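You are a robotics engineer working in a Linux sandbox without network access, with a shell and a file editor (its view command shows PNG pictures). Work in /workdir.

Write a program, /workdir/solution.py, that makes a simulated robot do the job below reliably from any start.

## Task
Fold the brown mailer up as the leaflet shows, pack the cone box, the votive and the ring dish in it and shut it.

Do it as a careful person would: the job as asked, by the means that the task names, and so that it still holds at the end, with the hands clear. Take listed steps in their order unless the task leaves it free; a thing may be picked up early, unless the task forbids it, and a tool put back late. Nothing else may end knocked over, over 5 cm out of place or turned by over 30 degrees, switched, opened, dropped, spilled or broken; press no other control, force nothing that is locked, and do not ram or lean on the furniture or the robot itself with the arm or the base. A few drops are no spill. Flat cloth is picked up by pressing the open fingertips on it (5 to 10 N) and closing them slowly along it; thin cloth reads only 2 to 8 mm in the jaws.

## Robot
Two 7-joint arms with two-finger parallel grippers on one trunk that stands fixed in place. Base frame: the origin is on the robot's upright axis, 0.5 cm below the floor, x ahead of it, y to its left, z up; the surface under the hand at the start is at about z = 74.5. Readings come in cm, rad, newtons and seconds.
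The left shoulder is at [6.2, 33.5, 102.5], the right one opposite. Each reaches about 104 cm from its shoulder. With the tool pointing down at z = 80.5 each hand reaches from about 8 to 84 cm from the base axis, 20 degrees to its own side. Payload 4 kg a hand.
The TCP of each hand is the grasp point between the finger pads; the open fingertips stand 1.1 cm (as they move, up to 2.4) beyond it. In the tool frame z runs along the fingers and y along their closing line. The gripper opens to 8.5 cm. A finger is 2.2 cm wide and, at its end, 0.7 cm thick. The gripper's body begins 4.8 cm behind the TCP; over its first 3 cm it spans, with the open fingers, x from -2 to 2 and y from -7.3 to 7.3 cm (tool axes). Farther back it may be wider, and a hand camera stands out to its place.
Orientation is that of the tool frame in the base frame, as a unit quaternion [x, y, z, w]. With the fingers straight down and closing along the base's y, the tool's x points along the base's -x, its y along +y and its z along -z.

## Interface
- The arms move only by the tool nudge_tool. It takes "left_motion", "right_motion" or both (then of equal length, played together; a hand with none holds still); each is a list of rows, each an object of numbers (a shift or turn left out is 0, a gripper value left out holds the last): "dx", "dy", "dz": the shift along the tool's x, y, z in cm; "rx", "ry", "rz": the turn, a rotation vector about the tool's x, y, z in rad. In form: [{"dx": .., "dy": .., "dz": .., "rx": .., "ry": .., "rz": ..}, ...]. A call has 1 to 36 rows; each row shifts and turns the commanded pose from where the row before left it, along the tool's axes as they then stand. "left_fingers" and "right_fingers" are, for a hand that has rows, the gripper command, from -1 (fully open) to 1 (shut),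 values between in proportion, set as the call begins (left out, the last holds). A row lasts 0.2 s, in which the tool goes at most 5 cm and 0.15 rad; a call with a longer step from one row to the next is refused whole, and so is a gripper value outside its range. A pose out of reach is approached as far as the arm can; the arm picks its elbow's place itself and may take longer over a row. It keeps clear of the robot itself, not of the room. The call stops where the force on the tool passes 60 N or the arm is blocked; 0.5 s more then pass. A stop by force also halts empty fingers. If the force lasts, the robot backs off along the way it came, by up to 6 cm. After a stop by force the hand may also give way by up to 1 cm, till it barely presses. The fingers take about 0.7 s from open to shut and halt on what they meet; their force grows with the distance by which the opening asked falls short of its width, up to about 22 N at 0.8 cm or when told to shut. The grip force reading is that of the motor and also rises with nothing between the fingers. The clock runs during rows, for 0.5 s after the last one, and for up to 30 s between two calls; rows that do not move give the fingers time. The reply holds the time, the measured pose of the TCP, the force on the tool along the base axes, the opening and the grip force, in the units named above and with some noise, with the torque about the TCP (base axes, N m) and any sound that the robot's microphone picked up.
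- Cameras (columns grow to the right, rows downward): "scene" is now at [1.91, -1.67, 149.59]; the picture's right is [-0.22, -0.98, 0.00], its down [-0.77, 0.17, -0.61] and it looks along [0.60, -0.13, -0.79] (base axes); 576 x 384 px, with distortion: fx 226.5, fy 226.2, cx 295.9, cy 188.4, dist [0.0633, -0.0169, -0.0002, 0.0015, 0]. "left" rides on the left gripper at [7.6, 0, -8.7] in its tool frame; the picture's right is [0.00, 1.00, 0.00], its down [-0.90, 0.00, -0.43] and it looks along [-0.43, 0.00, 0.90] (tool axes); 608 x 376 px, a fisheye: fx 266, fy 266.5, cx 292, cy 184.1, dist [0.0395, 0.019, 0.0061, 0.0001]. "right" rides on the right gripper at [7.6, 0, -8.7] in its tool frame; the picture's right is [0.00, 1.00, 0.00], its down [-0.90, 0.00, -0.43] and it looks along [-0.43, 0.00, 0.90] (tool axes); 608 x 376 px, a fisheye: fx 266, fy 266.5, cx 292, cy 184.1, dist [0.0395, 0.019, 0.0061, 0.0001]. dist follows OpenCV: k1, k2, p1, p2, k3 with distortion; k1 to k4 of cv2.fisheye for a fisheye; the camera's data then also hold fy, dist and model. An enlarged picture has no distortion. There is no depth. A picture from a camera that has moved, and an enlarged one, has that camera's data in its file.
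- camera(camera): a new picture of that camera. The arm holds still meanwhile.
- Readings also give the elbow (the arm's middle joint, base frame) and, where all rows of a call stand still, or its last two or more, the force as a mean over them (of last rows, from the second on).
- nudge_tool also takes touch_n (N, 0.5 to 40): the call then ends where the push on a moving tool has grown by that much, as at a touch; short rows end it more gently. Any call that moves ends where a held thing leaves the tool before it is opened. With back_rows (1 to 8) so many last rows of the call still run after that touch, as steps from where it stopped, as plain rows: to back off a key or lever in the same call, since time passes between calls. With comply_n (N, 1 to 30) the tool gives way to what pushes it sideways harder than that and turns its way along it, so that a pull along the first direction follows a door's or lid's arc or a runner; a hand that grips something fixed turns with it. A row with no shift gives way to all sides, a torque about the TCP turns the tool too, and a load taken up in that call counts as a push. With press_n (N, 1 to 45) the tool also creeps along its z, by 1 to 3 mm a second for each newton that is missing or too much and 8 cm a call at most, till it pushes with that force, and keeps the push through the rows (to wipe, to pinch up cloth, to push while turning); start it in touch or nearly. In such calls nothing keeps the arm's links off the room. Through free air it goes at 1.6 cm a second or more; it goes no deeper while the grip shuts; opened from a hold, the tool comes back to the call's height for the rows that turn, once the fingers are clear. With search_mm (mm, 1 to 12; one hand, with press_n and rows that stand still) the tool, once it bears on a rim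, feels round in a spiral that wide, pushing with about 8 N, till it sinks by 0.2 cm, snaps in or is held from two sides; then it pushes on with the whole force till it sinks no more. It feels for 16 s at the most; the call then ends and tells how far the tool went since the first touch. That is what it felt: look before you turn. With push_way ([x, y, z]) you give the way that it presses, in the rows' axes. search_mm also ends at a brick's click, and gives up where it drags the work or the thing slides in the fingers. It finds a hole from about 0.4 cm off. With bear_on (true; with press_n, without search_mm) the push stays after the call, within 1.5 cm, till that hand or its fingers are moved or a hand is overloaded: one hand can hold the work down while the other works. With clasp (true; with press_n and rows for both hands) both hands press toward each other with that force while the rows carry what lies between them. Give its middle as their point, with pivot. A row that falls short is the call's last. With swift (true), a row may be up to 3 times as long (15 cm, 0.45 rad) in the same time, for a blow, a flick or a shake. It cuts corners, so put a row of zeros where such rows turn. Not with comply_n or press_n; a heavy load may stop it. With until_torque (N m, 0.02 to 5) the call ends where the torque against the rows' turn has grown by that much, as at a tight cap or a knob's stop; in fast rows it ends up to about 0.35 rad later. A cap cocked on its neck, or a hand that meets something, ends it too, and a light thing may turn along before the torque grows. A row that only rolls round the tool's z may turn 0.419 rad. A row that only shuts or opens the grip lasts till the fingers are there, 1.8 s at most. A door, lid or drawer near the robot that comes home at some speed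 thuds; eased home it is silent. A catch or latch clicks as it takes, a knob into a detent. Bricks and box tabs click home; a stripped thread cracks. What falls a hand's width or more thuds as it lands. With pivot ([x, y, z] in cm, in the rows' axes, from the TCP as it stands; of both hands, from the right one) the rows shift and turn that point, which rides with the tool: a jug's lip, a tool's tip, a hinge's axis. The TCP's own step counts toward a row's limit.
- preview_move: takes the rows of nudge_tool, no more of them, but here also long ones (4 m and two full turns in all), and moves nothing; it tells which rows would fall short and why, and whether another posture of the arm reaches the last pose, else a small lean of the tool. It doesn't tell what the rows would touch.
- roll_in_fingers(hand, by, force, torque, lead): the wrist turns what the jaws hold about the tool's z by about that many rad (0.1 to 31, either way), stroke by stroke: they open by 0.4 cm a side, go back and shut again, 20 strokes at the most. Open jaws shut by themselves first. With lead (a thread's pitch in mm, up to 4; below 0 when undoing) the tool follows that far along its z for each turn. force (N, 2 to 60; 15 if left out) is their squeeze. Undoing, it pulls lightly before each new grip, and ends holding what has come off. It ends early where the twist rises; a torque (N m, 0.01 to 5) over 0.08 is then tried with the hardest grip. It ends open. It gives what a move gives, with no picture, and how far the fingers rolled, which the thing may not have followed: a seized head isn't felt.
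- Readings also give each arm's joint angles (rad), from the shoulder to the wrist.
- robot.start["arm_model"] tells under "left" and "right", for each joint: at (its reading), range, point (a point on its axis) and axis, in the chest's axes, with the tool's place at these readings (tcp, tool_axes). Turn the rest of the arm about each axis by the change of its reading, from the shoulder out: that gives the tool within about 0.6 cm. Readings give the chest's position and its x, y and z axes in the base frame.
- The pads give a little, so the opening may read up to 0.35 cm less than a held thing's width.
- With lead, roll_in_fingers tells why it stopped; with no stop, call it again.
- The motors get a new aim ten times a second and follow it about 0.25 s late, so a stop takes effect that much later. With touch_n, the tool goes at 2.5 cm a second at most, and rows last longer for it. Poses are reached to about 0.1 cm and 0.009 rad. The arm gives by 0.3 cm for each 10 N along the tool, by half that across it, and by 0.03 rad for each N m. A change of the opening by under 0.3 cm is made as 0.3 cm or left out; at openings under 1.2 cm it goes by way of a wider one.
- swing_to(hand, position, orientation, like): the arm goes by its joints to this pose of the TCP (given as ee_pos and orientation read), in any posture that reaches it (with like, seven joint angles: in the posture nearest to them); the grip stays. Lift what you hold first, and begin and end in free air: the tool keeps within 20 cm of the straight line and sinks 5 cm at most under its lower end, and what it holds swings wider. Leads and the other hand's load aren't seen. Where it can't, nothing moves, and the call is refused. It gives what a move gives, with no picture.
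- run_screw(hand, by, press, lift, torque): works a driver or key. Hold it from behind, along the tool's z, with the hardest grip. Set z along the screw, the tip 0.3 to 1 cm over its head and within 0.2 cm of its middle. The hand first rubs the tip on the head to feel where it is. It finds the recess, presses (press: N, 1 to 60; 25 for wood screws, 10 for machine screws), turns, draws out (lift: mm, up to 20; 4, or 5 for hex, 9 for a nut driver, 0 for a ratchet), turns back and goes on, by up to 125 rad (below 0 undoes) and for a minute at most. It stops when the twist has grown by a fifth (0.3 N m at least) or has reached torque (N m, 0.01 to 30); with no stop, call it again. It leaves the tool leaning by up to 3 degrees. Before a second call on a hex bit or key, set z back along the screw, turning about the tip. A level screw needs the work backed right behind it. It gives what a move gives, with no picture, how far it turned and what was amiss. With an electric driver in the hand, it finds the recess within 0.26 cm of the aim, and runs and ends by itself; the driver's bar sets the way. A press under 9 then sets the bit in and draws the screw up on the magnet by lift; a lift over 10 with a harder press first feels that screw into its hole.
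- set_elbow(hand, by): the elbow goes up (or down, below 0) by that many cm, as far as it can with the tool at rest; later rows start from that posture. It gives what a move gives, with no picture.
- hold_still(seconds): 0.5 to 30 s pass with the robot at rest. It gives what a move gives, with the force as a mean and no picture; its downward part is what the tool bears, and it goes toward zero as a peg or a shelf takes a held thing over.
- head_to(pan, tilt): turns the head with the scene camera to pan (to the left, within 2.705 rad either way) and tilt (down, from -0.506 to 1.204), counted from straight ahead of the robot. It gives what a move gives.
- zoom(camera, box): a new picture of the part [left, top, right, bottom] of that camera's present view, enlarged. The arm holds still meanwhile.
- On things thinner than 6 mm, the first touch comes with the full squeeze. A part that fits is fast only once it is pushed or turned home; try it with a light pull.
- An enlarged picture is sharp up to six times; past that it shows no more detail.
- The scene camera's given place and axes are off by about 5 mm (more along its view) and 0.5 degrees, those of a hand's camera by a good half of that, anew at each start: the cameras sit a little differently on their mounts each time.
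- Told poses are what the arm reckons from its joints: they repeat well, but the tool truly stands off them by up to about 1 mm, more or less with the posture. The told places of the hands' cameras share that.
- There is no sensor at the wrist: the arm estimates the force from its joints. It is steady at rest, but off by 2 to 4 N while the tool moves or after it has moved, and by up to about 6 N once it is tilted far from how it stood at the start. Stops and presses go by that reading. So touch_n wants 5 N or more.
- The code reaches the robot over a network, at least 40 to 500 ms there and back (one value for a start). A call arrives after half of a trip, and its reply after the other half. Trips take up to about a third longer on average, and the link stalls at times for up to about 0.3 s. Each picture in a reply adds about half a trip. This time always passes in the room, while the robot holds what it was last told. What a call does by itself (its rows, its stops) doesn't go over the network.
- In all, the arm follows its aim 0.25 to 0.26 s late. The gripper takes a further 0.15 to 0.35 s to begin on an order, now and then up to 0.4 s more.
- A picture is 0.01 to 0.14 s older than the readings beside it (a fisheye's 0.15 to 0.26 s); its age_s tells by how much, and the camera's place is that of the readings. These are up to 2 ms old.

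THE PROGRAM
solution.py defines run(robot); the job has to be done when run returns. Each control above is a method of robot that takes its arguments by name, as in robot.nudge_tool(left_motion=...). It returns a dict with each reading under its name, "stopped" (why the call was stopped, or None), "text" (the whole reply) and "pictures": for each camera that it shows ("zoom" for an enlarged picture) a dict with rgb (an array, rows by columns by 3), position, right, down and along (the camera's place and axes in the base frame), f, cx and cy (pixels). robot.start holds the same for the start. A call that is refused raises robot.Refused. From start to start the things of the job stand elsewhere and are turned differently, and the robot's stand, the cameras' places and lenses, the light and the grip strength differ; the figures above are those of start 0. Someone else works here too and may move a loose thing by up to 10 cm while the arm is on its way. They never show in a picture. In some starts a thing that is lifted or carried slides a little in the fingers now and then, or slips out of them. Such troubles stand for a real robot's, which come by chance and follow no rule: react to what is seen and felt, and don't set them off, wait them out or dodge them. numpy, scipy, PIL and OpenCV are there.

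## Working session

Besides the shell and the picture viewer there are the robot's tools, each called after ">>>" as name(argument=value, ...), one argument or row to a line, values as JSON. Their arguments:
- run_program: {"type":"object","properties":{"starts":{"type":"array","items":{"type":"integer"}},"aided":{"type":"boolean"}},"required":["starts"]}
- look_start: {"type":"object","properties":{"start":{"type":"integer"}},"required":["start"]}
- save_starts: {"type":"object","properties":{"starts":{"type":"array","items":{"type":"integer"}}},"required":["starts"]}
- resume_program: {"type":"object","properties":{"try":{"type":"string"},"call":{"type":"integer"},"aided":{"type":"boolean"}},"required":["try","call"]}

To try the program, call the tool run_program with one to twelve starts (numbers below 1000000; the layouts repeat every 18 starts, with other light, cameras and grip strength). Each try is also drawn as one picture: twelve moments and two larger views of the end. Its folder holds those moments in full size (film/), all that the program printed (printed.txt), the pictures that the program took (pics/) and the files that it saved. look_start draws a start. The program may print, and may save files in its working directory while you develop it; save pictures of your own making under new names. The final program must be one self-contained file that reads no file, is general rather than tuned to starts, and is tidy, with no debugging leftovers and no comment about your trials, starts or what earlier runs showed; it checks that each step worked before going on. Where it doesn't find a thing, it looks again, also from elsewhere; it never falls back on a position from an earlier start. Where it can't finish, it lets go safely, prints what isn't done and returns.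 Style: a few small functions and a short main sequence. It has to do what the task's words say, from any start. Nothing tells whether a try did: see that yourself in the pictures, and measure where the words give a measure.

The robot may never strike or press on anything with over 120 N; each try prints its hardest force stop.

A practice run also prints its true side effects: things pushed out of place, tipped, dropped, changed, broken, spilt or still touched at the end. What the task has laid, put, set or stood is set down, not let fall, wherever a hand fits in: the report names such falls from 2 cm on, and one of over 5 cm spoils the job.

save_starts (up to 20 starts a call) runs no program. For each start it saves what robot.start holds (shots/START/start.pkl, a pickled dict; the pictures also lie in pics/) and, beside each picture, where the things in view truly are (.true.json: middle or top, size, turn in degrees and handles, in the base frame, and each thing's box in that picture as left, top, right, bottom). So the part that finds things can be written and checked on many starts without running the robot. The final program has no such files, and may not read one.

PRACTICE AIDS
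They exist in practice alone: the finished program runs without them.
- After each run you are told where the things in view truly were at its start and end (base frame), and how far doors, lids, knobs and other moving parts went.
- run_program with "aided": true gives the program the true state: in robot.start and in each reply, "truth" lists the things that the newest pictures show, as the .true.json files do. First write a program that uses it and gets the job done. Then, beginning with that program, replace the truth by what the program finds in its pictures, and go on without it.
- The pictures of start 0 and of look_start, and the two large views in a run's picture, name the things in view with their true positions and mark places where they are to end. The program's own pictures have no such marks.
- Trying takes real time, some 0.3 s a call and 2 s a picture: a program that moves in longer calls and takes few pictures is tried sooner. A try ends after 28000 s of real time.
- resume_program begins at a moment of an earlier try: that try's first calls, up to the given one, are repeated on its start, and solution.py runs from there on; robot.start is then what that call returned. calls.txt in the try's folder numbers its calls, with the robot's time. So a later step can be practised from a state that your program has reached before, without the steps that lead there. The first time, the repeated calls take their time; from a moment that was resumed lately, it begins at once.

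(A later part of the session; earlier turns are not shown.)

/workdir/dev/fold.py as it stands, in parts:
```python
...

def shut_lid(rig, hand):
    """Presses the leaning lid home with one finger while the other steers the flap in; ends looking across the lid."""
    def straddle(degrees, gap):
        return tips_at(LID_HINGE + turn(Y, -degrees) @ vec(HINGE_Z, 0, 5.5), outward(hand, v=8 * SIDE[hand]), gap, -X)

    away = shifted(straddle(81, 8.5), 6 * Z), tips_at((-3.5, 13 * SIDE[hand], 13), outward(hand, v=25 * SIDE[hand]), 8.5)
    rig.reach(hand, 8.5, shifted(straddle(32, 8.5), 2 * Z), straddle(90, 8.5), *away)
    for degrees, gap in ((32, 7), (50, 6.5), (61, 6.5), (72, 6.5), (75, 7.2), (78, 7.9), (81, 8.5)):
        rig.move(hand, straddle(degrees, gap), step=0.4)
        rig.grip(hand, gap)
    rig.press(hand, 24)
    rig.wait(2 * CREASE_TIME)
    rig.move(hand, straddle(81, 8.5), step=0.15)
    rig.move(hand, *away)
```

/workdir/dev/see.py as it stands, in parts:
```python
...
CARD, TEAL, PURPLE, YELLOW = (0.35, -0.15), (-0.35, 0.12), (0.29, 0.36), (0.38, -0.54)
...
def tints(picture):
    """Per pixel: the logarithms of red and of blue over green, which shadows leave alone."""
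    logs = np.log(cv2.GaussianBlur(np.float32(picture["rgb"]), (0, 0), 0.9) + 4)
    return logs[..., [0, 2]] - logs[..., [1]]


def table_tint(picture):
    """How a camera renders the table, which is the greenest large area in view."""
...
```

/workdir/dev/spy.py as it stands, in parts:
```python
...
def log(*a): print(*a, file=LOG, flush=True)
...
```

```bash
cd /workdir; for s in 72 75 78 82 38 42 44 50; do echo == $s; dev/l 85 $s | grep -E 'shut_lid|  box' | grep -B1 -A17 -m1 'shut_lid' | sed 's/shut_lid//; s/ voti=[^ ]*//; s/ ring=[^ ]*//; s/ cone=[^ ]*//' | cut -c1-110 | sed -n '1p;4,15p'; done
```

```text
== 72
  box [-0.06  0.09  0.  ] -0.09542990480507277 157
515   l[-0.9,0.1,13.0]w8.52/0 F[0,-0,0] l=35 tf=90
516   l[-0.1,0.2,11.6]w8.52/0 F[0,-1,3] l=37 tf=105
517  G l[-0.1,0.1,11.1]w7.04/1 F[-0,-1,3] tf=112 M=0.5,0.2,0.2y0t0
518   l[-1.2,0.1,10.3]w7.12/1 F[-0,-0,4] l=45 tf=106 M=0.2,0.2,0.2y0t0
519  G l[-1.2,0.1,10.1]w6.60/2 F[-1,1,6] l=47 tf=110 M=0.2,0.0,0.2y0t0
520   l[-1.8,0.1,9.4]w6.60/2 F[1,1,4] l=57 tf=105
521  G l[-1.8,0.1,9.4]w6.60/2 F[0,1,5]
522   l[-2.0,0.1,8.8]w6.68/4 F[1,1,10] l=62 tf=102
523  G l[-2.0,0.1,8.8]w6.68/4 F[1,1,10]
524   l[-2.1,0.0,8.8]w6.60/2 F[-0,-2,4] fw=89
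525   l[-2.0,0.0,8.8]w6.92/9 F[3,2,16]
526  G l[-2.1,0.1,9.1]w7.28/1 F[1,-1,2] l=59 tf=96
== 75
  box [-0.05  0.2   0.  ] 0.856783380885961 149
554   l[-0.9,-0.2,13.0]w8.53/0 F[-1,2,0] l=35 tf=91
555   l[-0.1,0.0,11.6]w8.53/0 F[-2,0,2] l=37 tf=106
556  G l[-0.1,-0.1,11.0]w7.06/0 F[-2,0,1] tf=114
557   l[-1.1,-0.1,10.2]w7.13/2 F[-1,0,3] l=45 tf=107
558  G l[-1.2,-0.1,10.1]w6.55/1 F[-2,1,2] l=48 tf=111
559   l[-1.6,-0.1,9.4]w6.62/3 F[0,0,4] l=56 tf=108
560  G l[-1.6,-0.1,9.4]w6.62/3 F[0,0,4]
561   l[-2.1,-0.1,8.5]w6.59/2 F[-1,1,4] l=66 tf=104
562  G l[-2.1,-0.1,8.5]w6.59/2 F[-1,1,4] l=67
563   l[-2.5,-0.1,7.8]w6.59/2 F[2,1,2] l=74 tf=101 M=0.0,0.0,0.2y0t0
564  G l[-2.7,-0.1,7.8]w7.20/0 F[-1,1,1] l=75
565   l[-2.9,-0.1,7.5]w7.24/2 F[1,3,2] l=77 tf=100
== 78
  box [-0.12  0.18  0.  ] 0.24198015654948654 145
513   l[-0.8,0.0,13.1]w8.53/0 F[1,1,0] l=34 tf=91
514   l[-0.1,0.0,11.6]w8.53/0 F[0,-1,0] l=37 tf=106
515  G l[-0.1,0.0,11.1]w7.04/1 F[-0,-0,1] tf=113 M=0.5,0.0,0.2y-1t0
516   l[-1.1,0.0,10.2]w7.08/2 F[1,0,0] l=45 tf=107 M=0.2,0.0,0.2y0t0
517  G l[-1.1,0.0,10.0]w6.56/3 F[1,-0,1] l=47 tf=112
518   l[-1.7,0.0,9.3]w6.56/3 F[1,2,3] l=57 tf=107 M=0.0,0.0,0.2y0t0
519  G l[-1.7,0.0,9.2]w6.56/2 F[1,2,3] l=58
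520   l[-2.2,0.0,8.3]w6.52/2 F[1,2,2] l=69 tf=103 M=0.0,-0.2,0.2y0t0
521  G l[-2.2,0.0,8.3]w6.52/1 F[1,1,3]
522   l[-2.6,-0.1,7.8]w6.52/2 F[3,1,1] l=75 tf=101 M=0.0,0.0,0.2y0t0
523  G l[-2.6,0.0,7.8]w7.24/0 F[-1,-1,-0] l=74
524   l[-2.9,0.0,7.5]w7.28/2 F[3,0,3] l=78 tf=100 M=-0.2,0.0,0.2y0t0
== 82
  box [-0.09  0.13  0.  ] 0.22185177364739267 142
528   l[-0.9,0.0,13.0]w8.51/0 F[1,1,1] tf=86
529   l[-0.1,0.1,11.4]w8.51/0 F[-0,1,2] l=32 tf=96
530  G l[0.1,0.1,11.3]w7.23/4 F[2,1,5] l=28 tf=104 M=0.2,0.0,0.2y0t0
531   l[-0.9,0.0,10.6]w7.23/6 F[1,1,9] l=38 tf=107
532  G l[-1.2,0.1,10.1]w7.52/0 F[0,-0,2] l=44 tf=108 M=0.0,0.0,0.2y0t0
533   l[-1.7,0.1,9.2]w6.63/3 F[2,1,4] l=56 tf=111
534  G l[-1.7,0.1,9.2]w6.63/3 F[2,1,4]
535   l[-2.2,0.1,8.3]w6.63/3 F[1,2,6] l=67 tf=108
536  G l[-2.2,0.1,8.3]w6.63/3 F[1,2,6] tf=107
537   l[-2.5,0.0,7.8]w6.67/4 F[2,2,6] l=73 tf=105 M=-0.2,0.0,0.2y0t0
538  G l[-2.6,0.1,8.1]w7.19/1 F[1,1,2] l=70 tf=103
539   l[-3.0,0.0,7.4]w7.23/1 F[2,1,3] l=79 tf=99
== 38
  box [-0.23 -0.1   0.  ] -0.4772476104834227 129
545   l[-0.9,-0.1,13.1]w8.46/0 F[-1,1,0] l=35 tf=89
546   l[-0.1,0.0,11.5]w8.46/1 F[-1,0,1] l=37 tf=105
547  G l[-0.1,-0.1,11.0]w6.98/1 F[-1,1,1] l=38 tf=112 M=0.5,0.0,0.2y1t0
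548   l[-1.2,0.0,10.1]w7.06/1 F[0,2,2] l=48 tf=105
549  G l[-1.2,-0.1,10.0]w6.47/1 F[-1,3,2] l=49 tf=111 M=0.2,0.0,0.2y1t0
550   l[-1.7,-0.1,9.4]w6.51/2 F[1,1,4] l=57 tf=107
551  G l[-1.7,-0.1,9.3]w6.51/3 F[1,1,4]
552   l[-2.2,-0.2,8.4]w6.47/2 F[1,2,4] l=68 tf=103
553  G l[-2.2,-0.2,8.4]w6.47/1 F[0,2,4]
554   l[-2.5,-0.2,7.8]w6.47/2 F[2,1,3] l=75 tf=101 M=0.0,0.0,0.2y1t0
555  G l[-2.8,-0.1,7.9]w7.22/0 F[0,0,1]
556   l[-3.0,-0.1,7.5]w7.25/3 F[3,1,2] l=79 tf=99
== 42
  box [0.19 0.07 0.  ] 0.9957621319896482 126
537   l[-0.7,0.0,13.1]w8.52/0 F[0,-0,-0] l=34 tf=91
538   l[0.0,0.1,11.5]w8.52/0 F[-0,0,1] l=37 tf=106
539  G l[0.0,0.0,11.0]w7.04/1 F[0,1,1] tf=114 M=0.5,-0.2,0.2y-1t0
540   l[-1.1,0.1,10.1]w7.12/2 F[0,1,2] l=45 tf=108 M=0.2,0.0,0.2y-1t0
541  G l[-1.0,0.1,10.0]w6.60/3 F[1,1,2] l=47 tf=113
542   l[-1.6,0.0,9.2]w6.60/3 F[3,0,3] l=57 tf=108
543  G l[-1.6,0.0,9.3]w6.64/2 F[2,0,3]
544   l[-2.1,0.1,8.3]w6.60/3 F[2,1,4] l=68 tf=103
545  G l[-2.1,0.1,8.3]w6.60/3 F[2,1,4]
546   l[-2.5,0.0,7.8]w6.60/3 F[2,0,5] l=74 tf=101 M=0.0,-0.2,0.2y-1t0
547  G l[-2.5,0.0,8.0]w7.28/0 F[1,1,3] l=72 tf=102
548   l[-2.9,0.0,7.5]w7.32/2 F[4,1,3] l=77 tf=100
== 44
  box [0.08 0.   0.  ] 0.20135957444835667 162
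559   l[-0.8,0.1,13.1]w8.52/1 F[-1,-1,-2] l=34 tf=90
560   l[-0.1,0.1,11.6]w8.52/1 F[-2,-1,0] l=37 tf=105
561  G l[-0.1,0.1,11.1]w7.03/0 F[-2,-1,0] tf=113 M=0.5,0.0,0.2y0t0
562   l[-1.1,0.1,10.2]w7.08/1 F[0,-1,-0] l=45 tf=107 M=0.2,0.0,0.2y0t0
563  G l[-1.1,0.1,10.1]w6.60/1 F[-1,1,0] l=46 tf=113 M=0.0,0.0,0.2y0t0
564   l[-1.7,0.1,9.4]w6.53/3 F[2,-1,2] l=54 tf=111
565  G l[-1.7,0.1,9.4]w6.53/3 F[2,-1,2]
566   l[-2.2,0.1,8.6]w6.53/2 F[-1,0,3] l=65 tf=108
567  G l[-2.2,0.1,8.5]w6.53/2 F[-1,0,3]
568   l[-2.4,0.1,8.0]w6.53/4 F[2,-1,3] l=71 tf=105
569  G l[-2.4,0.1,8.4]w7.27/0 F[1,-1,1] l=66 tf=103
570   l[-2.9,0.1,7.6]w7.32/2 F[1,-0,1] l=76 tf=100 M=-0.2,0.0,0.2y0t0
== 50
  box [0.25 0.19 0.  ] 0.8443122351419291 140
586   l[-0.8,0.0,13.1]w8.51/0 F[-0,0,2] l=35 tf=91
587   l[-0.1,0.1,11.6]w8.51/1 F[-2,-1,2] l=37 tf=107
588  G l[-0.1,0.1,11.1]w7.04/0 F[-1,0,1] tf=114
589   l[-1.2,0.1,10.2]w7.07/2 F[2,-1,3] l=46 tf=107
590  G l[-1.2,0.1,10.0]w6.55/2 F[1,-0,3] l=48 tf=112
591   l[-1.7,0.1,9.3]w6.55/3 F[2,0,5] l=58 tf=108
592  G l[-1.7,0.1,9.3]w6.55/2 F[2,0,5]
593   l[-2.2,0.1,8.4]w6.55/3 F[1,-1,6] l=68 tf=104
594  G l[-2.2,0.1,8.4]w6.55/3 F[1,-1,6] l=69 tf=103
595   l[-2.6,0.0,7.8]w6.52/2 F[1,0,5] l=75 tf=101 M=0.0,0.0,0.2y-1t0
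596  G l[-2.7,0.0,7.9]w7.24/1 F[-1,-1,3] l=74 tf=102
597   l[-3.0,0.0,7.5]w7.27/2 F[1,-0,5] l=78 tf=99 M=-0.2,0.0,0.2y-1t0
```

```bash
cd /workdir
dev/l 85 46 | grep -B14 -A3 -E 'check (crease_side|fold_front_ear) 0' | head -60 | cut -c1-150; ls runs/085_start46/pics | tail -20; cat dev/m.py
```

```text
   room 1.6 1 [ 0.67  0.43 -0.2   1.37  0.19  1.26  2.26]
240 fold_front_ear S r[-10.5,-11.6,26.9]w0.00/33 F[0,1,0] M=0.0,0.2,0.2y-1t0
241 fold_front_ear  r[-10.5,-11.6,2.1]w0.00/33 F[-1,1,1]
242 fold_front_ear  r[-2.1,-7.2,2.1]w0.00/33 F[1,-1,0] rfe=127 M=0.0,0.2,0.2y0t0
243 fold_front_ear  r[-3.2,-5.9,2.1]w0.00/33 F[-0,1,0] fw=75 rfe=148
244 fold_front_ear W l[2.2,8.7,0.6]w0.33/36 F[-8,2,30] r[-3.2,-5.9,2.1]w0.00/33 F[-0,1,0] fw=74
245 fold_front_ear  r[-3.1,-12.5,2.1]w0.00/33 F[-0,1,2] rfe=86
246 fold_front_ear  r[-3.1,-12.5,27.1]w0.00/33 F[1,1,0]
   room 1.4 1 [ 0.72  0.6  -0.2   1.08  0.11  1.47 -0.88]
247 fold_front_ear S r[-10.6,-6.0,27.0]w0.00/32 F[-1,1,-0] M=0.0,0.2,0.2y-1t0
248 fold_front_ear  r[-10.7,-6.0,5.0]w0.00/33 F[-2,1,0]
249 fold_front_ear  r[-7.5,-6.0,4.9]w0.00/33 F[-1,1,-0] fw=89
250 fold_front_ear  r[-10.0,-6.0,5.0]w0.00/33 F[-1,0,-1] fw=81
251 fold_front_ear  r[-10.0,-6.0,27.0]w0.00/33 F[-1,2,0]
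  check fold_front_ear 0.48
   room 1.5 1 [ 0.41  0.57 -0.15  1.13  0.08  1.45  1.05]
253 pry S r[-1.0,-21.1,27.0]w0.00/33 F[-0,2,-0]
254 pry  r[-0.9,-21.0,1.0]w0.00/33 F[0,1,-0]
--
257 pry  r[-1.0,-23.1,-0.1]w0.00/33 F[-0,0,-0]
258 pry  r[-1.0,-23.1,-0.3]w0.00/31 F[-2,-1,1]
  edge -0.02 z -0.06 bite 0.15 missing 7.1
259 pry  r[-1.0,-23.1,-0.3]w0.00/31 F[-2,-6,1]
  edge -0.02 z -0.11 bite 0.51 missing 2.4
260 pry  r[-1.0,-23.1,-0.3]w0.00/31 F[-1,-7,1]
  edge -0.03 z -0.08 bite 0.63 missing 1.4
261 pry  r[-0.9,-20.1,4.8]w0.00/31 F[0,-2,1] riw=46 row=1 rwt=14
262 pry W l[2.2,8.7,0.6]w0.33/36 F[-6,2,29] r[-0.9,-20.1,4.8]w0.00/31 F[0,-1,1] riw=47
263 pry  r[-1.0,-24.0,2.1]w0.00/33 F[-1,1,0] riw=22 row=0 rwt=1
264 crease  r[-1.0,-8.6,10.2]w0.00/31 F[-0,-1,0] rfe=88 riw=39 rlw=-2 row=82 rwt=9
265 crease W l[2.2,8.7,0.6]w0.33/36 F[-5,2,29] r[-1.1,-8.6,10.2]w0.00/31 F[-0,-0,1]
266 crease  r[-1.0,-19.0,6.9]w0.00/33 F[-0,0,-0] riw=24 row=45 rwt=1
267 crease  r[-1.0,-19.0,26.9]w0.00/33 F[-1,2,-1] fw=80 rbe=89 rfe=86
  check crease_side 0.85
   room 1.5 1 [ 0.41  0.57 -0.15  1.13  0.08  1.45  1.05]
269 pry S r[-1.0,-21.1,26.9]w0.00/33 F[-0,1,0]
270 pry  r[-1.0,-21.0,1.2]w0.00/33 F[-1,2,-0]
--
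279 pry  r[-1.0,-22.1,-0.2]w0.00/33 F[-0,1,-0]
  edge -1.15 z -0.04 bite 1.25 missing 10.6
280 pry  r[-1.0,-22.0,-0.2]w0.00/33 F[-1,1,-1]
  edge -1.18 z -0.00 bite 1.25 missing 10.1
281 pry  r[-1.0,-22.0,-0.2]w0.00/33 F[-1,1,-1]
  edge -1.18 z -0.02 bite 1.25 missing 10.1
282 pry  r[-1.0,-22.0,-0.2]w0.00/33 F[-1,1,-1]
283 pry  r[-1.0,-19.0,4.9]w0.00/33 F[-0,2,0]
284 pry W l[2.2,8.7,0.6]w0.26/35 F[-4,1,28] r[-1.1,-19.1,4.8]w0.00/33 F[-0,2,0]
285 pry  r[-1.0,-24.2,2.2]w0.00/33 F[-1,1,0]
286 crease  r[-1.0,-8.7,10.2]w0.00/30 F[-1,0,1] rfe=88 riw=34 rlw=-3 row=85 rwt=6
287 crease W l[2.2,8.7,0.5]w0.26/36 F[-4,1,30] r[-1.0,-8.7,10.2]w0.00/31 F[-1,-0,0]
288 crease  r[-1.1,-19.2,6.9]w0.00/33 F[-1,1,-0] riw=24 rlw=-2 row=48 rwt=1
289 crease  r[-1.1,-19.3,27.2]w0.00/33 F[-1,1,0] rfe=86
  check crease_side 0.76
   room 1.5 1 [ 0.41  0.57 -0.15  1.13  0.08  1.45  1.05]
291 pry S r[-1.1,-21.1,26.9]w0.00/33 F[-1,1,0]
292 pry  r[-0.9,-21.0,1.1]w0.00/33 F[-0,1,1]
--
301 pry  r[-0.9,-22.0,-0.2]w0.00/33 F[-0,1,0]
  edge -1.14 z 0.02 bite 1.25 missing 8.9
302 pry  r[-0.9,-22.0,-0.2]w0.00/33 F[-0,1,0]
261_scene.json
261_scene.png
266_right.json
266_right.png
267_scene.json
267_scene.png
272_right.json
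272_right.png
273_scene.json
273_scene.png
287_right.json
287_right.png
304_right.json
304_right.png
327_right.json
327_right.png
351_right.json
351_right.png
374_right.json
374_right.png
#!/usr/bin/env python3
"""montage: m.py run_start pattern,pattern [cols] [scale] [crop l,t,r,b]"""
import sys,glob,os
from PIL import Image,ImageDraw
a=sys.argv[1:]+['']*4
r,s=a[0].split('_'); d=f'/workdir/runs/{int(r):03d}_start{s}'
fs=[f for p in a[1].split(',') for f in sorted(glob.glob(d+('/film/' if p[0]=='f' else '/pics/')+p.lstrip('f')+'*.png'))]
cols=int(a[2] or min(2,len(fs))); sc=float(a[3] or 1); ims=[]
for f in fs:
    im=Image.open(f).convert('RGB')
    if a[4]: im=im.crop(eval(a[4]))
    im=im.resize((int(im.width*sc),int(im.height*sc)),Image.LANCZOS); ImageDraw.Draw(im).text((3,3),os.path.basename(f)[:-4],fill=(255,255,0)); ims.append(im)
w,h=max(i.width for i in ims),max(i.height for i in ims)
W=Image.new('RGB',(w*cols,h*((len(fs)+cols-1)//cols)))
for k,im in enumerate(ims): W.paste(im,(w*(k%cols),h*(k//cols)))
W.save('/workdir/tmp/a.png'); print(d,len(fs))
```

```bash
cd /workdir; python3 dev/m.py 85_46 287_right,304_right 2 1.3
```

```text
/workdir/runs/085_start46 2
```

View /workdir/tmp/a.png

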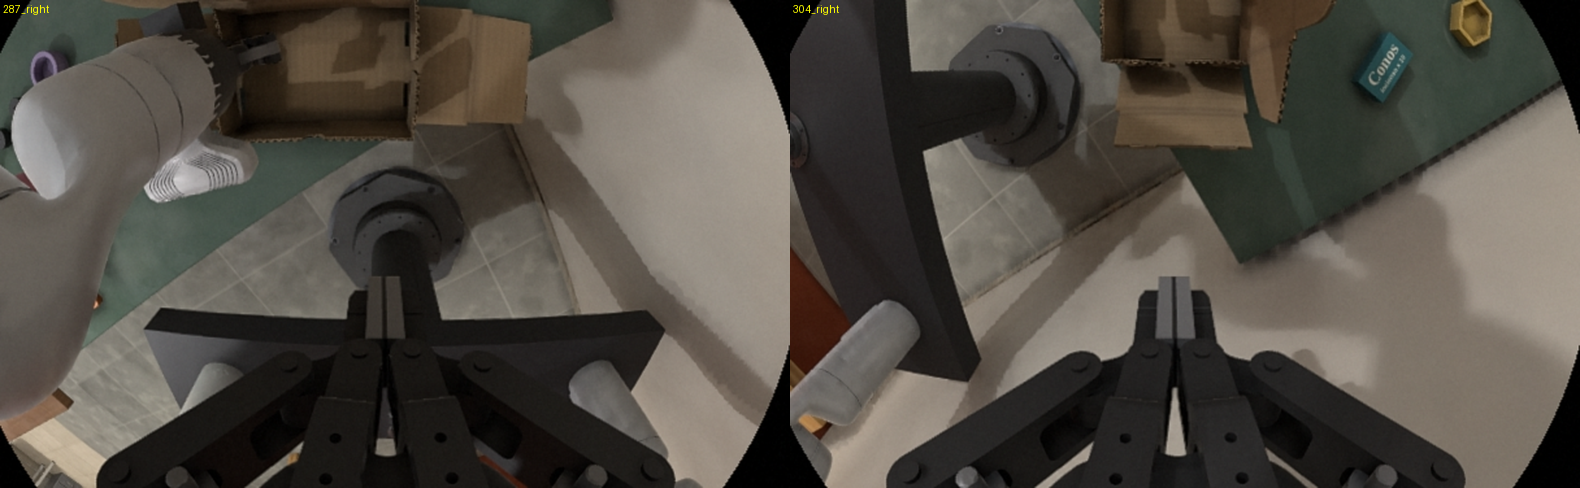

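```bash
cd /workdir; dev/l 85 46 | grep -E 'search|slide by|pin' | head; ls runs/085_start46 runs/085_start46/film; cat dev/dry.py | head -90; cat tmp/fz.py; cat dev/fz dev/d18
```

```text
  search flat mailer [55.  20.  74.5] 0.71
  search flat mailer [55.   20.   73.86] 0.78
  pin [0.07 0.17 0.  ]
  pin [-0.06 -0.36  0.  ]
182 pinch G l[-6.1,3.0,0.7]w0.33/11 F[0,-1,1] fw=90 M=0.0,0.2,0.2y0t0
188 pinch G r[10.1,-9.0,4.6]w0.33/36 F[0,4,0] rbe=88 M=0.0,0.5,0.2y0t0
212 pinch G l[2.3,8.7,0.6]w0.26/35 F[-2,0,1] bw=91 lbe=100 M=0.0,0.2,0.2y-2t0
  slide by [-4.02 -7.45  0.  ] -2.606458641774199
  slide by [ 2.78 -1.25  0.  ] 16.524333729477828
runs/085_start46:
calls.txt
film
film.png
joints.txt
log.txt
pics
printed.txt
solution.py

runs/085_start46/film:
00_0s.png
01_65s.png
02_99s.png
03_138s.png
04_194s.png
05_243s.png
06_337s.png
07_405s.png
08_553s.png
09_680s.png
10_755s.png
11_863s.png
"""kinematic stand-in for the robot"""
import pickle, json, glob, sys, time
src = ''.join(open(f'/workdir/dev/{n}.py').read() for n in ('core','see','fold','pack','main') if glob.glob(f'/workdir/dev/{n}.py'))
exec(compile(src,'src','exec'))
np.set_printoptions(precision=2, suppress=True, linewidth=200)
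def log(*a): pass
def truth(n):
    T={}
    for f in glob.glob(f'/workdir/shots/{n}/pics/*.true.json'):
        d=json.load(open(f)); d=d if isinstance(d,list) else d.get('things',d)
        for t in d: T[t['name']]=t
    return T
class Dry:
    class Refused(Exception): pass
    def __init__(s,n):
        s.start=pickle.load(open(f'/workdir/shots/{n}/start.pkl','rb')); s.st={k:v for k,v in s.start.items()}
        s.arms={h:Arm(s.start['arm_model'][h],vec(*s.start['chest position'])) for h in SIDE}; s.st['text']='click'; s.st['stopped']=None; s.rig=None; s.worst=99
    def put(s,h,p,R,q):
        s.st[h+'_ee_pos']=list(p); s.st[h+'_orientation']=list(Rotation.from_matrix(R).as_quat()); s.st[h+'_joint angles']=list(q)
    def nudge_tool(s,**k):
        s.st['stopped']=None
        for h in SIDE:
            if h+'_fingers' in k: s.st[h+'_gripper_width']=max(0.2,4.25*(1-k[h+'_fingers'])); s.st[h+'_grasp_force']=20
            rs=k.get(h+'_motion',[])
            if 'touch_n' in k: rs=rs[:int(len(rs)*0.55)]; s.st['stopped']='force'
            for r in rs:
                p=vec(*s.st[h+'_ee_pos']); R=Rotation.from_quat(s.st[h+'_orientation']).as_matrix()
                d=[r.get(a,0) for a in ('dx','dy','dz','rx','ry','rz')]
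                p=p+R@d[:3]; R=R@Rotation.from_rotvec(d[3:]).as_matrix()
                q,m=s.arms[h].solve((p,R),np.array([s.st[h+'_joint angles']]),3)
                s.put(h,p,R,q[0])
                w=s.rig.room(h,q)[0] if m[0]<0.02 else -20
                if w<s.worst:
                    import traceback
                    s.worst=w; s.why='/'.join([f.name for f in traceback.extract_stack()][-6:-3])+'.'+h[0]+' '+str(min(parts(s.rig,h,q).items(),key=lambda kv:np.ravel(kv[1])[0]))
        return dict(s.st)
    def swing_to(s,hand,position,orientation,like):
        s.st['stopped']=None; s.put(hand,position,Rotation.from_quat(orientation).as_matrix(),like); return dict(s.st)
    def hold_still(s,seconds): s.st['stopped']=None; return dict(s.st)
def parts(g,hand,joints):
    arm, other = g.arms[hand], OTHER[hand]
    balls, others = arm.balls(joints), g.arms[other].balls(g.joints(other))[0]
    x, y, z = balls.transpose(2, 0, 1)
    D=cdist(balls.reshape(-1, 3), others) - Arm.RADII
    gaps = dict(wall=balls @ g.wall[0] - g.wall[1]-Arm.CORNERS, mast=np.hypot(x + 2, y) - 8, bar=np.maximum(x - 14, z - 90), other=D.min(1).reshape(x.shape) - 1)
    out={k:(round((v-Arm.RADII).min(),1),int((v-Arm.RADII).argmin())) for k,v in gaps.items()}
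    out['other']+=(int(D[out['other'][1]].argmin()),)
    out['play']=round(25*arm.play(joints)[0],1); return {k:tuple(map(float,v)) if isinstance(v,tuple) else float(v) for k,v in out.items()}
def explain(g,hand,path):
    route,room=g.route(hand,path); print('room',room)
    arm=g.arms[hand]; q=route[-1:]
    for j in route: print(' swing',j,parts(g,hand,j[None]))
    for i,pose in enumerate(in_steps([g.to_base(p) for p in path],4.0)):
        q,m=arm.solve(pose,q,2)
        if i%3==0: print(' path',q[0],m.round(3),parts(g,hand,q))
def setup(n):
    r=Dry(n); g=Rig(r); r.rig=g; T=truth(n); m=T['brown mailer']
    g.origin=vec(*m['centre'][:2],T['votive']['foot_top_z'][0]); g.axes=turn(Z,m['yaw']+90); g.T=T
    return g
def explain_rows(g,hand,path):
    arm=g.arms[hand]; q=g.joints(hand)
    for i,pose in enumerate(in_steps([g.to_base(p) for p in [g.pose(hand),*path]],4.0)):
        q,m=arm.solve(pose,q,2)
        if i%2==0: print(' rows',q[0],m.round(3),parts(g,hand,q))

_reach=Rig.reach
VERB=[0]
def reach(self,hand,gap,*path):
    try: _reach(self,hand,gap,*path)
    except Trouble:
        if VERB[0]: explain(self,hand,[self.above(path[0]),*path,self.above(path[-1])])
        raise
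Rig.reach=reach
def from_run(g,run,call=None):
    L=open(f'/workdir/runs/{run}/joints.txt').read().strip().split('\n')
    w=(L[-1] if call is None else [l for l in L if l.startswith(f'{call} ')][0]).split()
    for h in SIDE:
        q=np.array([[float(x) for x in w[w.index(h[0])+1].split(',')]]); _,_,p,R=g.arms[h].shape(q); g.robot.put(h,p[0],R[0],q[0])
    g.state=dict(g.robot.st); g.aim={h:g.reading(h) for h in SIDE}
"""fuzzed dry runs: fz.py seed layouts..."""
s=open('/workdir/tmp/d7.py').read()
import sys
SEED=int(sys.argv.pop(1))
s=s.replace("return _pick(g,e,shape,plan) or True","return _pick(g,e,shape,plan)").replace("THR=0.15","THR=-1").replace("g.robot.worst<0","g.robot.worst<-2").replace("if len(plan.path)==6: R.append","if 0: R.append")
s=s.replace("for n in map","""_ws,_fw=work_spot,find_wall
def work_spot(g,v,c):
    p,R=_ws(g,v,c); k=1 if c is SIDES_ROOM else 0.4
    return p+k*vec(RNG.uniform(-2,2),RNG.uniform(-3,2),0),turn(Z,k*RNG.uniform(-10,6))@R
def find_wall(v,t):
    w=_fw(v,t); return w[0],w[1]+RNG.uniform(-1,1)
for n in map""").replace("g=setup(n);","""RNG=np.random.default_rng([SEED,n]); g=setup(n); g.origin[:2]+=RNG.uniform(-1,1,2); g.axes=g.axes@turn(Z,RNG.uniform(-3,3))
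    bare=_bare; w=_fw(Eyes(g.robot).first,g.origin[2]); t=g.T[GOODS[RNG.integers(3)].shape.name]; c=vec(*t['centre'])+turn(Z,RNG.uniform(0,360))[0]*RNG.uniform(4,10)
    if c@w[0]-w[1]>7: t['centre']=c; t['yaw']+=RNG.uniform(-20,20)
    pass;""")
exec(s)
#!/bin/bash
cd /workdir; export OMP_NUM_THREADS=1; for s in "$@"; do python3 tmp/fz.py $s 0 1 2 3 4 5 6 7 8 > tmp/o0 2>&1 & python3 tmp/fz.py $s 9 10 11 12 13 14 15 16 17 > tmp/o1 2>&1; wait; cat tmp/o0 tmp/o1 | sed 's/\. / /g; s/\.\]/]/g; s/\[ */[/g; s/  */ /g' | grep -E ';|worst|FAIL|Error' | sed "s/^/s$s: /" | cut -c1-330; done
#!/bin/bash
cd /workdir; export OMP_NUM_THREADS=1; python3 tmp/d7.py 0 1 2 3 4 5 6 7 8 > tmp/o0 2>&1 & python3 tmp/d7.py 9 10 11 12 13 14 15 16 17 > tmp/o1 2>&1; wait; cat tmp/o0 tmp/o1 | sed 's/\. / /g; s/\.\]/]/g; s/\[ */[/g; s/  */ /g'
```

```bash
cd /workdir; python3 dev/m.py 85_46 000_scene,273_scene 2 1.3
```

```text
/workdir/runs/085_start46 2
```

View /workdir/tmp/a.png

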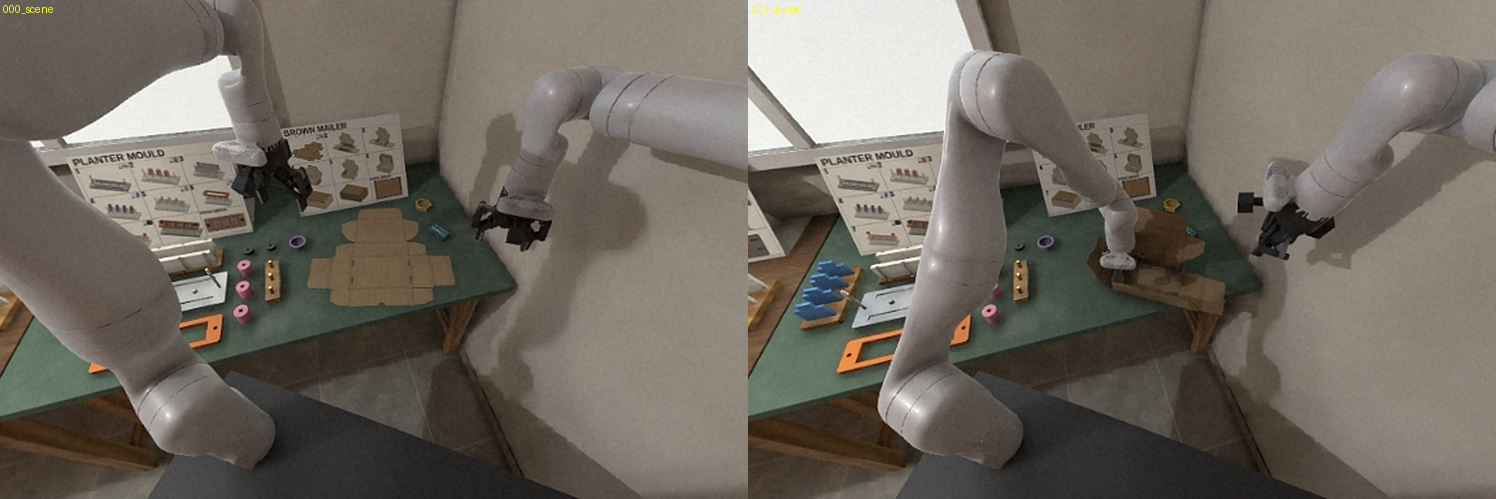

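```bash
cd /workdir; for s in 46 38 44 50; do echo == $s; dev/l 85 $s | awk '/slide by/ && !f {f=1} f{print} /fold_front_ear/ && f{exit}' | grep -v -E 'room|park' | cut -c1-130; done
```

```text
== 46
  slide by [-4.02 -7.45  0.  ] -2.606458641774199
221 slide  l[-1.4,1.1,0.6]w0.33/36 F[0,3,5] lbe=115 M=-6.2,-5.2,0.2y-20t0
222 slide P l[2.4,8.7,0.6]w0.33/36 F[-9,7,31] M=-2.2,2.2,0.2y-17t0
  slide by [ 2.78 -1.25  0.  ] 16.524333729477828
228 slide  l[3.0,6.9,0.7]w0.26/36 F[0,0,2] lbe=127 l=-3 row=0 M=0.8,0.0,0.2y4t0
229 slide P l[2.5,7.6,0.6]w0.33/36 F[-8,6,31] M=-1.8,1.8,0.2y-13t0
234 slide  l[2.4,8.7,0.7]w0.26/35 F[0,-1,2] bw=91 lbe=100 l=-1 M=0.0,0.2,0.2y-2t0
235 slide P l[2.4,8.7,0.6]w0.33/36 F[-10,3,31] bw=92 lbe=101 M=0.0,0.2,0.2y-3t0
240 fold_front_ear S r[-10.5,-11.6,26.9]w0.00/33 F[0,1,0] M=0.0,0.2,0.2y-1t0
== 38
  slide by [10.19 18.51  0.  ] 13.10888600939416
183 slide  l[10.5,27.2,0.6]w0.27/37 F[-1,-2,5] bw=90 fw=79 lbe=92 low=35 M=11.5,17.8,0.2y19t0
184 slide P l[2.3,8.6,0.6]w0.31/37 F[-11,5,30] bw=91 M=1.2,-0.8,0.2y6t0
  slide by [-0.73  1.38  0.  ] -7.199656944383829
190 slide  l[3.1,10.3,0.6]w0.31/37 F[-0,-1,5] bw=90 lbe=90 low=27 M=-0.2,1.5,0.2y-6t1
191 slide P l[2.8,9.4,0.6]w0.31/37 F[-9,5,31] bw=91 M=0.5,0.0,0.2y1t0
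196 slide  l[2.5,8.9,0.6]w0.27/36 F[-1,2,4] bw=90 lbe=99 low=37 M=0.0,0.2,0.2y-1t0
197 slide P l[2.5,8.8,0.6]w0.31/36 F[-10,8,31] bw=91
202 fold_front_ear S r[-5.3,-16.8,28.0]w0.00/34 F[-1,-0,1] M=0.2,0.2,0.2y-1t0
== 44
  slide by [19.63 -2.53  0.  ] 33.10925599133284
197 slide  l[16.9,6.1,0.6]w0.29/33 F[-1,0,5] bw=90 fw=78 lbe=128 lfe=86 l=-3 M=14.2,-0.8,0.2y3t0
198 slide P l[2.4,8.5,0.6]w0.31/34 F[-7,10,29] bw=92 M=-3.5,4.0,0.2y-30t0
  slide by [ 4.98 -1.83  0.  ] 30.052940585042688
204 slide  l[4.1,5.7,0.6]w0.29/34 F[-2,1,8] bw=91 lbe=131 l=-7 M=4.5,-1.5,0.2y27t0 ring=5.5,-27.0,1.0t0 cone=21.0,-13.6,1.1t0
205 slide P l[2.9,6.8,0.6]w0.29/34 F[-7,11,29] M=-0.5,0.5,0.2y-2t0
210 slide  l[2.6,8.5,0.6]w0.29/34 F[3,-2,4] bw=90 lbe=105 lfe=85 l=-1 M=-0.8,0.8,0.2y-7t0 ring=-11.3,-22.7,1.0t0
211 slide P l[2.5,8.4,0.6]w0.31/34 F[-5,8,30] bw=91 lbe=106 M=-0.8,0.5,0.2y-7t0
216 fold_front_ear S r[-0.6,-16.0,28.5]w0.00/32 F[1,-1,1] M=0.0,0.2,0.2y0t0
== 50
  slide by [-8.34 13.15  0.  ] 40.9878058788689
191 slide  l[-11.7,21.1,0.7]w0.32/25 F[3,-4,13] bw=88 fw=78 lbe=90 low=31 M=-6.0,13.5,0.2y48t1
192 slide P l[2.5,8.7,0.6]w0.29/26 F[-5,-2,29] bw=90 lbe=91 M=1.8,-0.8,0.2y7t1
  slide by [-1.87  1.71  0.  ] -7.120579861990772
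198 slide  l[1.1,11.3,0.6]w0.29/26 F[1,-3,6] bw=89 lbe=90 low=29 M=-1.8,2.2,0.5y-7t1
199 slide P l[1.9,9.5,0.6]w0.29/26 F[-6,1,30] bw=90 M=0.2,0.2,0.5y0t1
204 slide  l[2.4,8.9,0.7]w0.29/26 F[-3,0,7] bw=88 lbe=98 low=37 M=0.5,0.2,0.2y0t0
205 slide P l[2.4,8.9,0.6]w0.32/26 F[-9,6,30] bw=90 lbe=99
210 fold_front_ear S r[-5.5,-16.9,28.1]w0.00/25 F[1,0,-1] M=0.2,0.2,0.2y0t0
```

```bash
cd /workdir; cat > tmp/c1.py <<'E'
exec(open('/workdir/dev/dry.py').read())
from PIL import Image
def T(f): return {'rgb':np.array(Image.open(f).convert('RGB'))}
d='runs/085_start46/pics/'
t=table_tint(T(d+'000_right.png'))
for f,pts in (('287_right',dict(card=(470,90),card2=(330,80),floor=(430,150),floor2=(490,220),floor3=(300,260),wall=(600,150),table=(200,250))),('304_right',dict(card=(390,130),spot=(390,178),floor=(330,180),wall=(420,260),wall2=(600,260),table=(520,160)))):
    a=tints(T(d+f+'.png'))-t
    for k,(x,y) in pts.items():
        x,y=int(x/1.3),int(y/1.3); v=a[y-2:y+3,x-2:x+3].reshape(-1,2); m=v.mean(0); s=np.hypot(*CARD)
        print(f,k,m,v.std(0),'along %.2f off %.2f'%(m@CARD/s/s,(m[0]*CARD[1]-m[1]*CARD[0])/s))
E
python3 tmp/c1.py; for r in 82 83 85; do dev/l $r | grep '  check' | awk '{print $2,$3}' | sort | uniq -c | tr -s ' ' | tr '\n' ';'; echo; done
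```

```text
287_right card [ 0.34 -0.14] [0.01 0.01] along 0.98 off -0.00
287_right card2 [ 0.33 -0.15] [0.01 0.02] along 0.95 off 0.01
287_right floor [ 0.24 -0.01] [0.01 0.  ] along 0.59 off -0.08
287_right floor2 [0.21 0.03] [0.01 0.01] along 0.49 off -0.11
287_right floor3 [0.18 0.06] [0. 0.] along 0.37 off -0.13
287_right wall [0.21 0.06] [0. 0.] along 0.43 off -0.13
287_right table [0.   0.03] [0. 0.] along -0.02 off -0.03
304_right card [ 0.33 -0.14] [0.   0.01] along 0.93 off -0.00
304_right spot [ 0.26 -0.02] [0.02 0.02] along 0.65 off -0.08
304_right floor [ 0.29 -0.03] [0.01 0.01] along 0.73 off -0.08
304_right wall [0.24 0.01] [0. 0.] along 0.58 off -0.11
304_right wall2 [0.24 0.03] [0. 0.] along 0.54 off -0.12
304_right table [-0.   -0.03] [0.01 0.01] along 0.02 off 0.03
 17 crease_side -1.00; 21 fold_back_ear -1.00; 19 fold_front_ear -1.00; 11 fold_front_wall -1.00; 2 fold_front_wall 1.00; 8 fold_wing -1.00; 1 shut_lid -0.99; 3 shut_lid -1.00;
 23 crease_side -1.00; 24 fold_back_ear -1.00; 22 fold_front_ear -1.00; 1 fold_front_ear 0.55; 1 fold_front_ear 0.66; 12 fold_front_wall -1.00; 5 fold_front_wall 1.00; 14 fold_wing -1.00; 7 shut_lid -1.00;
 19 crease_side -1.00; 1 crease_side 0.76; 1 crease_side 0.80; 2 crease_side 0.85; 20 fold_back_ear -1.00; 19 fold_front_ear -1.00; 1 fold_front_ear 0.48; 10 fold_front_wall -1.00; 2 fold_front_wall 1.00; 17 fold_wing -1.00; 1 fold_wing 0.00; 7 shut_lid -1.00; 8 shut_lid 1.00;
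```

```bash
cd /workdir; cat tmp/d7.py; cat dev/dry2.py; cat tmp/fz.out | cut -c1-260 | head -50
```

```text
exec(open('/workdir/dev/dry2.py').read()); THR=0.15
def search(v,shape,mid,r=100): return (g.true,1) if shape is BLANK else (None,float(np.linalg.norm(vec(*g.T[shape.name]['centre'][:2])-mid[:2])<r))
def find(g,e,shape,views):
    if shape is BLANK: return g.true[0].copy(),g.true[1]
    t=g.T[shape.name]; return vec(*t['centre'][:2],g.origin[2]),turn(Z,t['yaw']+90*(shape is CONE_BOX))
Eyes.look=lambda s,*c: s.first
Eyes.fit=lambda s,v,sh,pose,**k:(pose,99)
def job(g,e):
    v=survey(g,e); a,b=(work_spot(g,v,c) for c in (SIDES_ROOM,LID_ROOM)); log('spot',(a[0],round(heading(a[1][:,0])))); fold_flat(g,e); fold_sides(g,e,a); pack(g,e); fold_lid(g,e,b); tip_lid(g,'left'); shut_lid(g,'left')
def fold(rig,eyes,step,hand,*a): step(rig,hand)
_put,_pick=put,pick
def pick(g,e,shape,plan): g.cur=shape; return _pick(g,e,shape,plan)
def put(g,plan):
    _put(g,plan); P,Q=plan.path[-1]; Q=Q@plan.grasp[1].T; P=P-Q@plan.grasp[0]; p,Rr=g.to_base((P,Q)); g.T[g.cur.name]=dict(centre=p,yaw=heading(Rr[:,0])-90*(g.cur is CONE_BOX))
    if len(plan.path)==6: R.append(f'[{g.cur.name[:4]} {plan.hand[0]} {plan.pose[0][:2].round()} y{heading(plan.pose[1][:,0]):.0f} l{np.degrees(np.arccos(-plan.grasp[1][2,2])):.0f}'+(f' STAGE {P[:2].round()}]' if len(plan.path)==6 else ']'))
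def log(*a):
    if a[0]=='spot': R.append(f'S{a[1][0][:2]}{a[1][1]}')
_bare=bare; _plans=plans; LAST=[]
def plans(*a): LAST[:]=a; return _plans(*a)
def cause(self,hand,path):
    route, room = self.route(hand, path); arm=self.arms[hand]; q=route[-1:]; W=[(v if not isinstance(v,tuple) else v[0],'S'+k,v) for j in route for k,v in parts(self,hand,j[None]).items()]
    for i,pose in enumerate(in_steps([self.to_base(p) for p in [self.above(path[0]), *path, self.above(path[-1])]],4.0)):
        q,m=arm.solve(pose,q,2); W+=[(v if not isinstance(v,tuple) else v[0],k+str(i),v) for k,v in parts(self,hand,q).items()]+([(-99+i,'miss'+str(i),0)] if m[0]>0.05 else [])
    w=min(W,key=lambda w:w[0]); return f"{room:.0f}{w[1]}"+(f"b{w[2][1]:.0f}" if isinstance(w[2],tuple) else '')
for n in map(int,sys.argv[1:]):
    g=setup(n); g.true=g.origin.copy(),g.axes.copy(); T0=dict(g.T); R.clear(); t=time.time()
    def bare(views,P):
        L=(P-g.true[0])@g.true[1]
        return _bare(views,P) if P.ndim>2 else _bare(views,P)|np.array([cv2.pointPolygonTest(np.float32(1.08*BLANK.outline),(float(a),float(b)),False)>0 for a,b,_ in L])|np.any([(np.linalg.norm((P-T0[x.shape.name]['centre'])[:,:2],axis=1)<4.6)&(g.T[x.shape.name] is not T0[x.shape.name]) for x in GOODS],0)
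    try: job(g,Eyes(g.robot))
    except Trouble as x: 
        P=list(_plans(*LAST)); R.append(f'FAIL {x} {LAST[1][:2].round()} y{LAST[2]:.0f} spots {len(LAST[3])} plans {len(P)}: '+' '.join(f"{p.hand[0]}{len(p.path)}:{cause(g,p.hand,p.path[3:0:-1]+p.path)}" for p in P[:10]))
    print(n,g.true[0][:2].round(),'>',g.origin[:2].round(),round(heading(g.axes[:,0])),*R,'worst %.1f %s'%(g.robot.worst,g.robot.why) if g.robot.worst<0 else '',flush=True)
exec(open('/workdir/dev/dry.py').read())
import traceback
R=[]; THR=1.5; ROOMS=[]
def reach(self, hand, gap, *path):
    self.rise(hand); self.grip(hand, gap)
    full=[self.above(path[0]), *path, self.above(path[-1])]
    route, room = self.route(hand, path); st=traceback.extract_stack(); name=st[-2].name if st[-2].name!='pry' else st[-3].name
    ROOMS.append((room,name.replace('fold_','')+'.'+hand[0]))
    if room<THR:
        arm=self.arms[hand]; q=route[-1:]; W=[(v if not isinstance(v,tuple) else v[0],'S'+k,v) for j in route for k,v in parts(self,hand,j[None]).items()]
        for pose in in_steps([self.to_base(p) for p in full],4.0):
            q,m=arm.solve(pose,q,2); W+=[(v if not isinstance(v,tuple) else v[0],k,v) for k,v in parts(self,hand,q).items()]+([(-20,'miss',float(m[0].round(2)))] if m[0]>0.05 else [])
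        R.append(f"{ROOMS[-1][1]} {room:.1f} {min(W,key=lambda w:w[0])[1:]};".replace('.0,',',').replace("'",''))
    for joints, position, axes in zip(route, *self.arms[hand].shape(route)[2:]):
        self.take(self.robot.swing_to(hand=hand, position=position.tolist(), like=joints.tolist(), orientation=Rotation.from_matrix(axes).as_quat().tolist()))
        self.aim[hand] = self.reading(hand)
    self.move(hand, path[0])
Rig.reach=reach
s1: 1 [36 -20] > [48 -11] 4 S[48.26 -10.58]4 roll_side.r -1.3 (miss, 0.06); 
s1: 6 [39 -19] > [52 -14] 2 S[48.07 -12.17]1 worst -20.0 job/fold_lid/fold_flap.l ('bar', (12.9, 0.0))
s2: 8 [33 -10] > [49 -13] 2 S[48.63 -13.09]-9 hold_wall.l -1.9 (Sother, (-1.9, 11, 5.0)); roll_side.l -3.5 (miss, 0.09); worst -4.7 fold_sides/let_go/rise.r ('mast', (-4.7, 3.0))
s2: 13 [56 1] > [53 -5] 6 S[53.74 -6.95]0 worst -2.8 job/survey/park.r ('wall', (-2.8, 3.0))
s3: 4 [46 -16] > [51 -13] 4 S[51.47 -12.6 ]4 worst -20.0 job/fold_lid/fold_flap.l ('bar', (12.2, 0.0))
s3: 6 [40 -19] > [50 -13] 0 S[49.97 -13.14]0 roll_side.r -1.1 (miss, 0.05); FAIL the votive is out of reach [2 10] y149 spots 4 plans 0: 
s3: 8 [33 -8] > [49 -9] -8 S[48.94 -9.16]-8 roll_side.r -1.4 (miss, 0.07); roll_side.l -1.9 (miss, 0.05); FAIL the cone box is not in the box [-3 -17] y-0 spots 5 plans 146: r7:-0mast26b2 l7:-20miss0 r7:-6Sotherb11 l7:-0other16b10 r6:4Swallb7 l6:-20miss0 r6:-6
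s3: 13 [55 1] > [54 -4] 9 S[54.18 -4.13]9 worst -2.2 job/survey/park.r ('wall', (-2.2, 3.0))
s4: 1 [37 -20] > [52 -27] 5 S[52 -27.49]5 park.l -20.0 (Sother, (10, 10, 12.0)); FAIL the cone box is not in the box [-3 17] y-0 spots 4 plans 130: l7:-2miss32 r7:-6Sotherb11 l7:-20miss0 r7:-0other16b11 l6:-11miss24 r6:-6Sotherb11 l6:-20miss0 r6:-1other16b11 l
s4: 6 [39 -20] > [52 -14] 4 S[50.54 -15.87]14 worst -3.5 fold_sides/let_go/rise.r ('play', -3.5)
s4: 11 [43 -8] > [53 -4] 7 S[51.13 -5.11]4 roll_side.r -1.2 (miss, 0.06); 
s4: 12 [55 3] > [53 -4] 1 S[52.96 -2.14]2 worst -50.6 pack/put/put.r ('play', -50.6)
s4: 14 [52 -19] > [54 -5] 7 S[53.14 -6.85]6 worst -2.8 park/reach/rise.l ('play', -2.8)
s5: 6 [40 -20] > [52 -13] 4 S[47.57 -14.1 ]4 roll_side.r -1.5 (miss, 0.05); worst -20.0 job/fold_lid/fold_flap.l ('other', (12.4, 13.0, 3.0))
s5: 8 [34 -9] > [52 -13] 5 S[50.17 -9.39]-5 roll_side.r -1.6 (miss, 0.06); 
s6: 2 [41 -22] > [45 -11] 1 S[44.39 -14.08]1 roll_side.r -1.6 (miss, 0.05); 
s6: 10 [55 21] > [54 10] 2 survey.r -20.0 (Splay, -9.7); S[55.23 12.96]11 worst -20.0 park/reach/rise.r ('play', -3.0)
s6: 13 [55 1] > [54 -4] 2 S[54.34 -3.64]2 worst -2.6 job/survey/park.r ('wall', (-2.6, 3.0))
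s7: 1 [37 -21] > [44 -21] 7 S[44.3 -21.38]-1 roll_side.r -2.3 (miss, 0.09); roll_side.l -3.9 (other, (-3.9, 7, 3.0)); worst -3.9 roll_side/let_go/rise.l ('other', (-3.9, 7.0, 3.0))
s7: 6 [40 -19] > [53 -13] 2 S[46.51 -14.77]-8 front_ear.r -1.3 (Splay, -1.3); roll_side.r -3.7 (miss, 0.1); worst -20.0 fold_sides/lock_side/roll_side.r ('other', (2.6, 15.0, 15.0))
s7: 13 [55 1] > [51 -6] -2 S[51.14 -5.85]-2 FAIL the cone box is out of reach [5 -21] y165 spots 2 plans 8: r6:-4wall7b7 l6:-20miss0 r6:-3miss2 l6:-6other2b7 r6:-11wall7b7 l6:-20miss0 r6:-6miss1 l6:-6Sotherb8 
```

```bash
cd /workdir; cat > tmp/c2.py <<'E'
import glob,re,numpy as np
for f in sorted(glob.glob('runs/08[2-9]*/log.txt')+glob.glob('runs/073*/log.txt')):
    out=[]; prev=None
    for l in open(f):
        v=[np.array(x.split(),float) for x in re.findall(r'\[([-\d\. e]+)\]',l)] if l.startswith('  ') else None
        if l.startswith('  close look') and np.linalg.norm(v[0]-v[1])>0.9: out.append('close %s->%s'%(v[1][:2],v[0][:2]))
        if l.startswith('  pin') and np.linalg.norm(v[0])>0.9: out.append('pin %s'%v[0])
        if l.startswith('  search flat'):
            if prev is not None and np.linalg.norm((v[0]-prev)[:2])>2.5: out.append('blank %s'%(v[0]-prev))
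            prev=v[0]
        if l.startswith('  close look') and int(l.split('planned')[0].split()[-1])<10: out.append('gone')
    if out: print(f.split('/')[1],*out)
E
python3 tmp/c2.py
```

```text
073_start48 pin [ 0.31 -2.07  0.  ]
082_start48 pin [ 2.04 -6.55  0.  ]
083_start46 pin [ 0.32 -1.39  0.  ]
085_start78 pin [-0.07 -0.98  0.  ]
```

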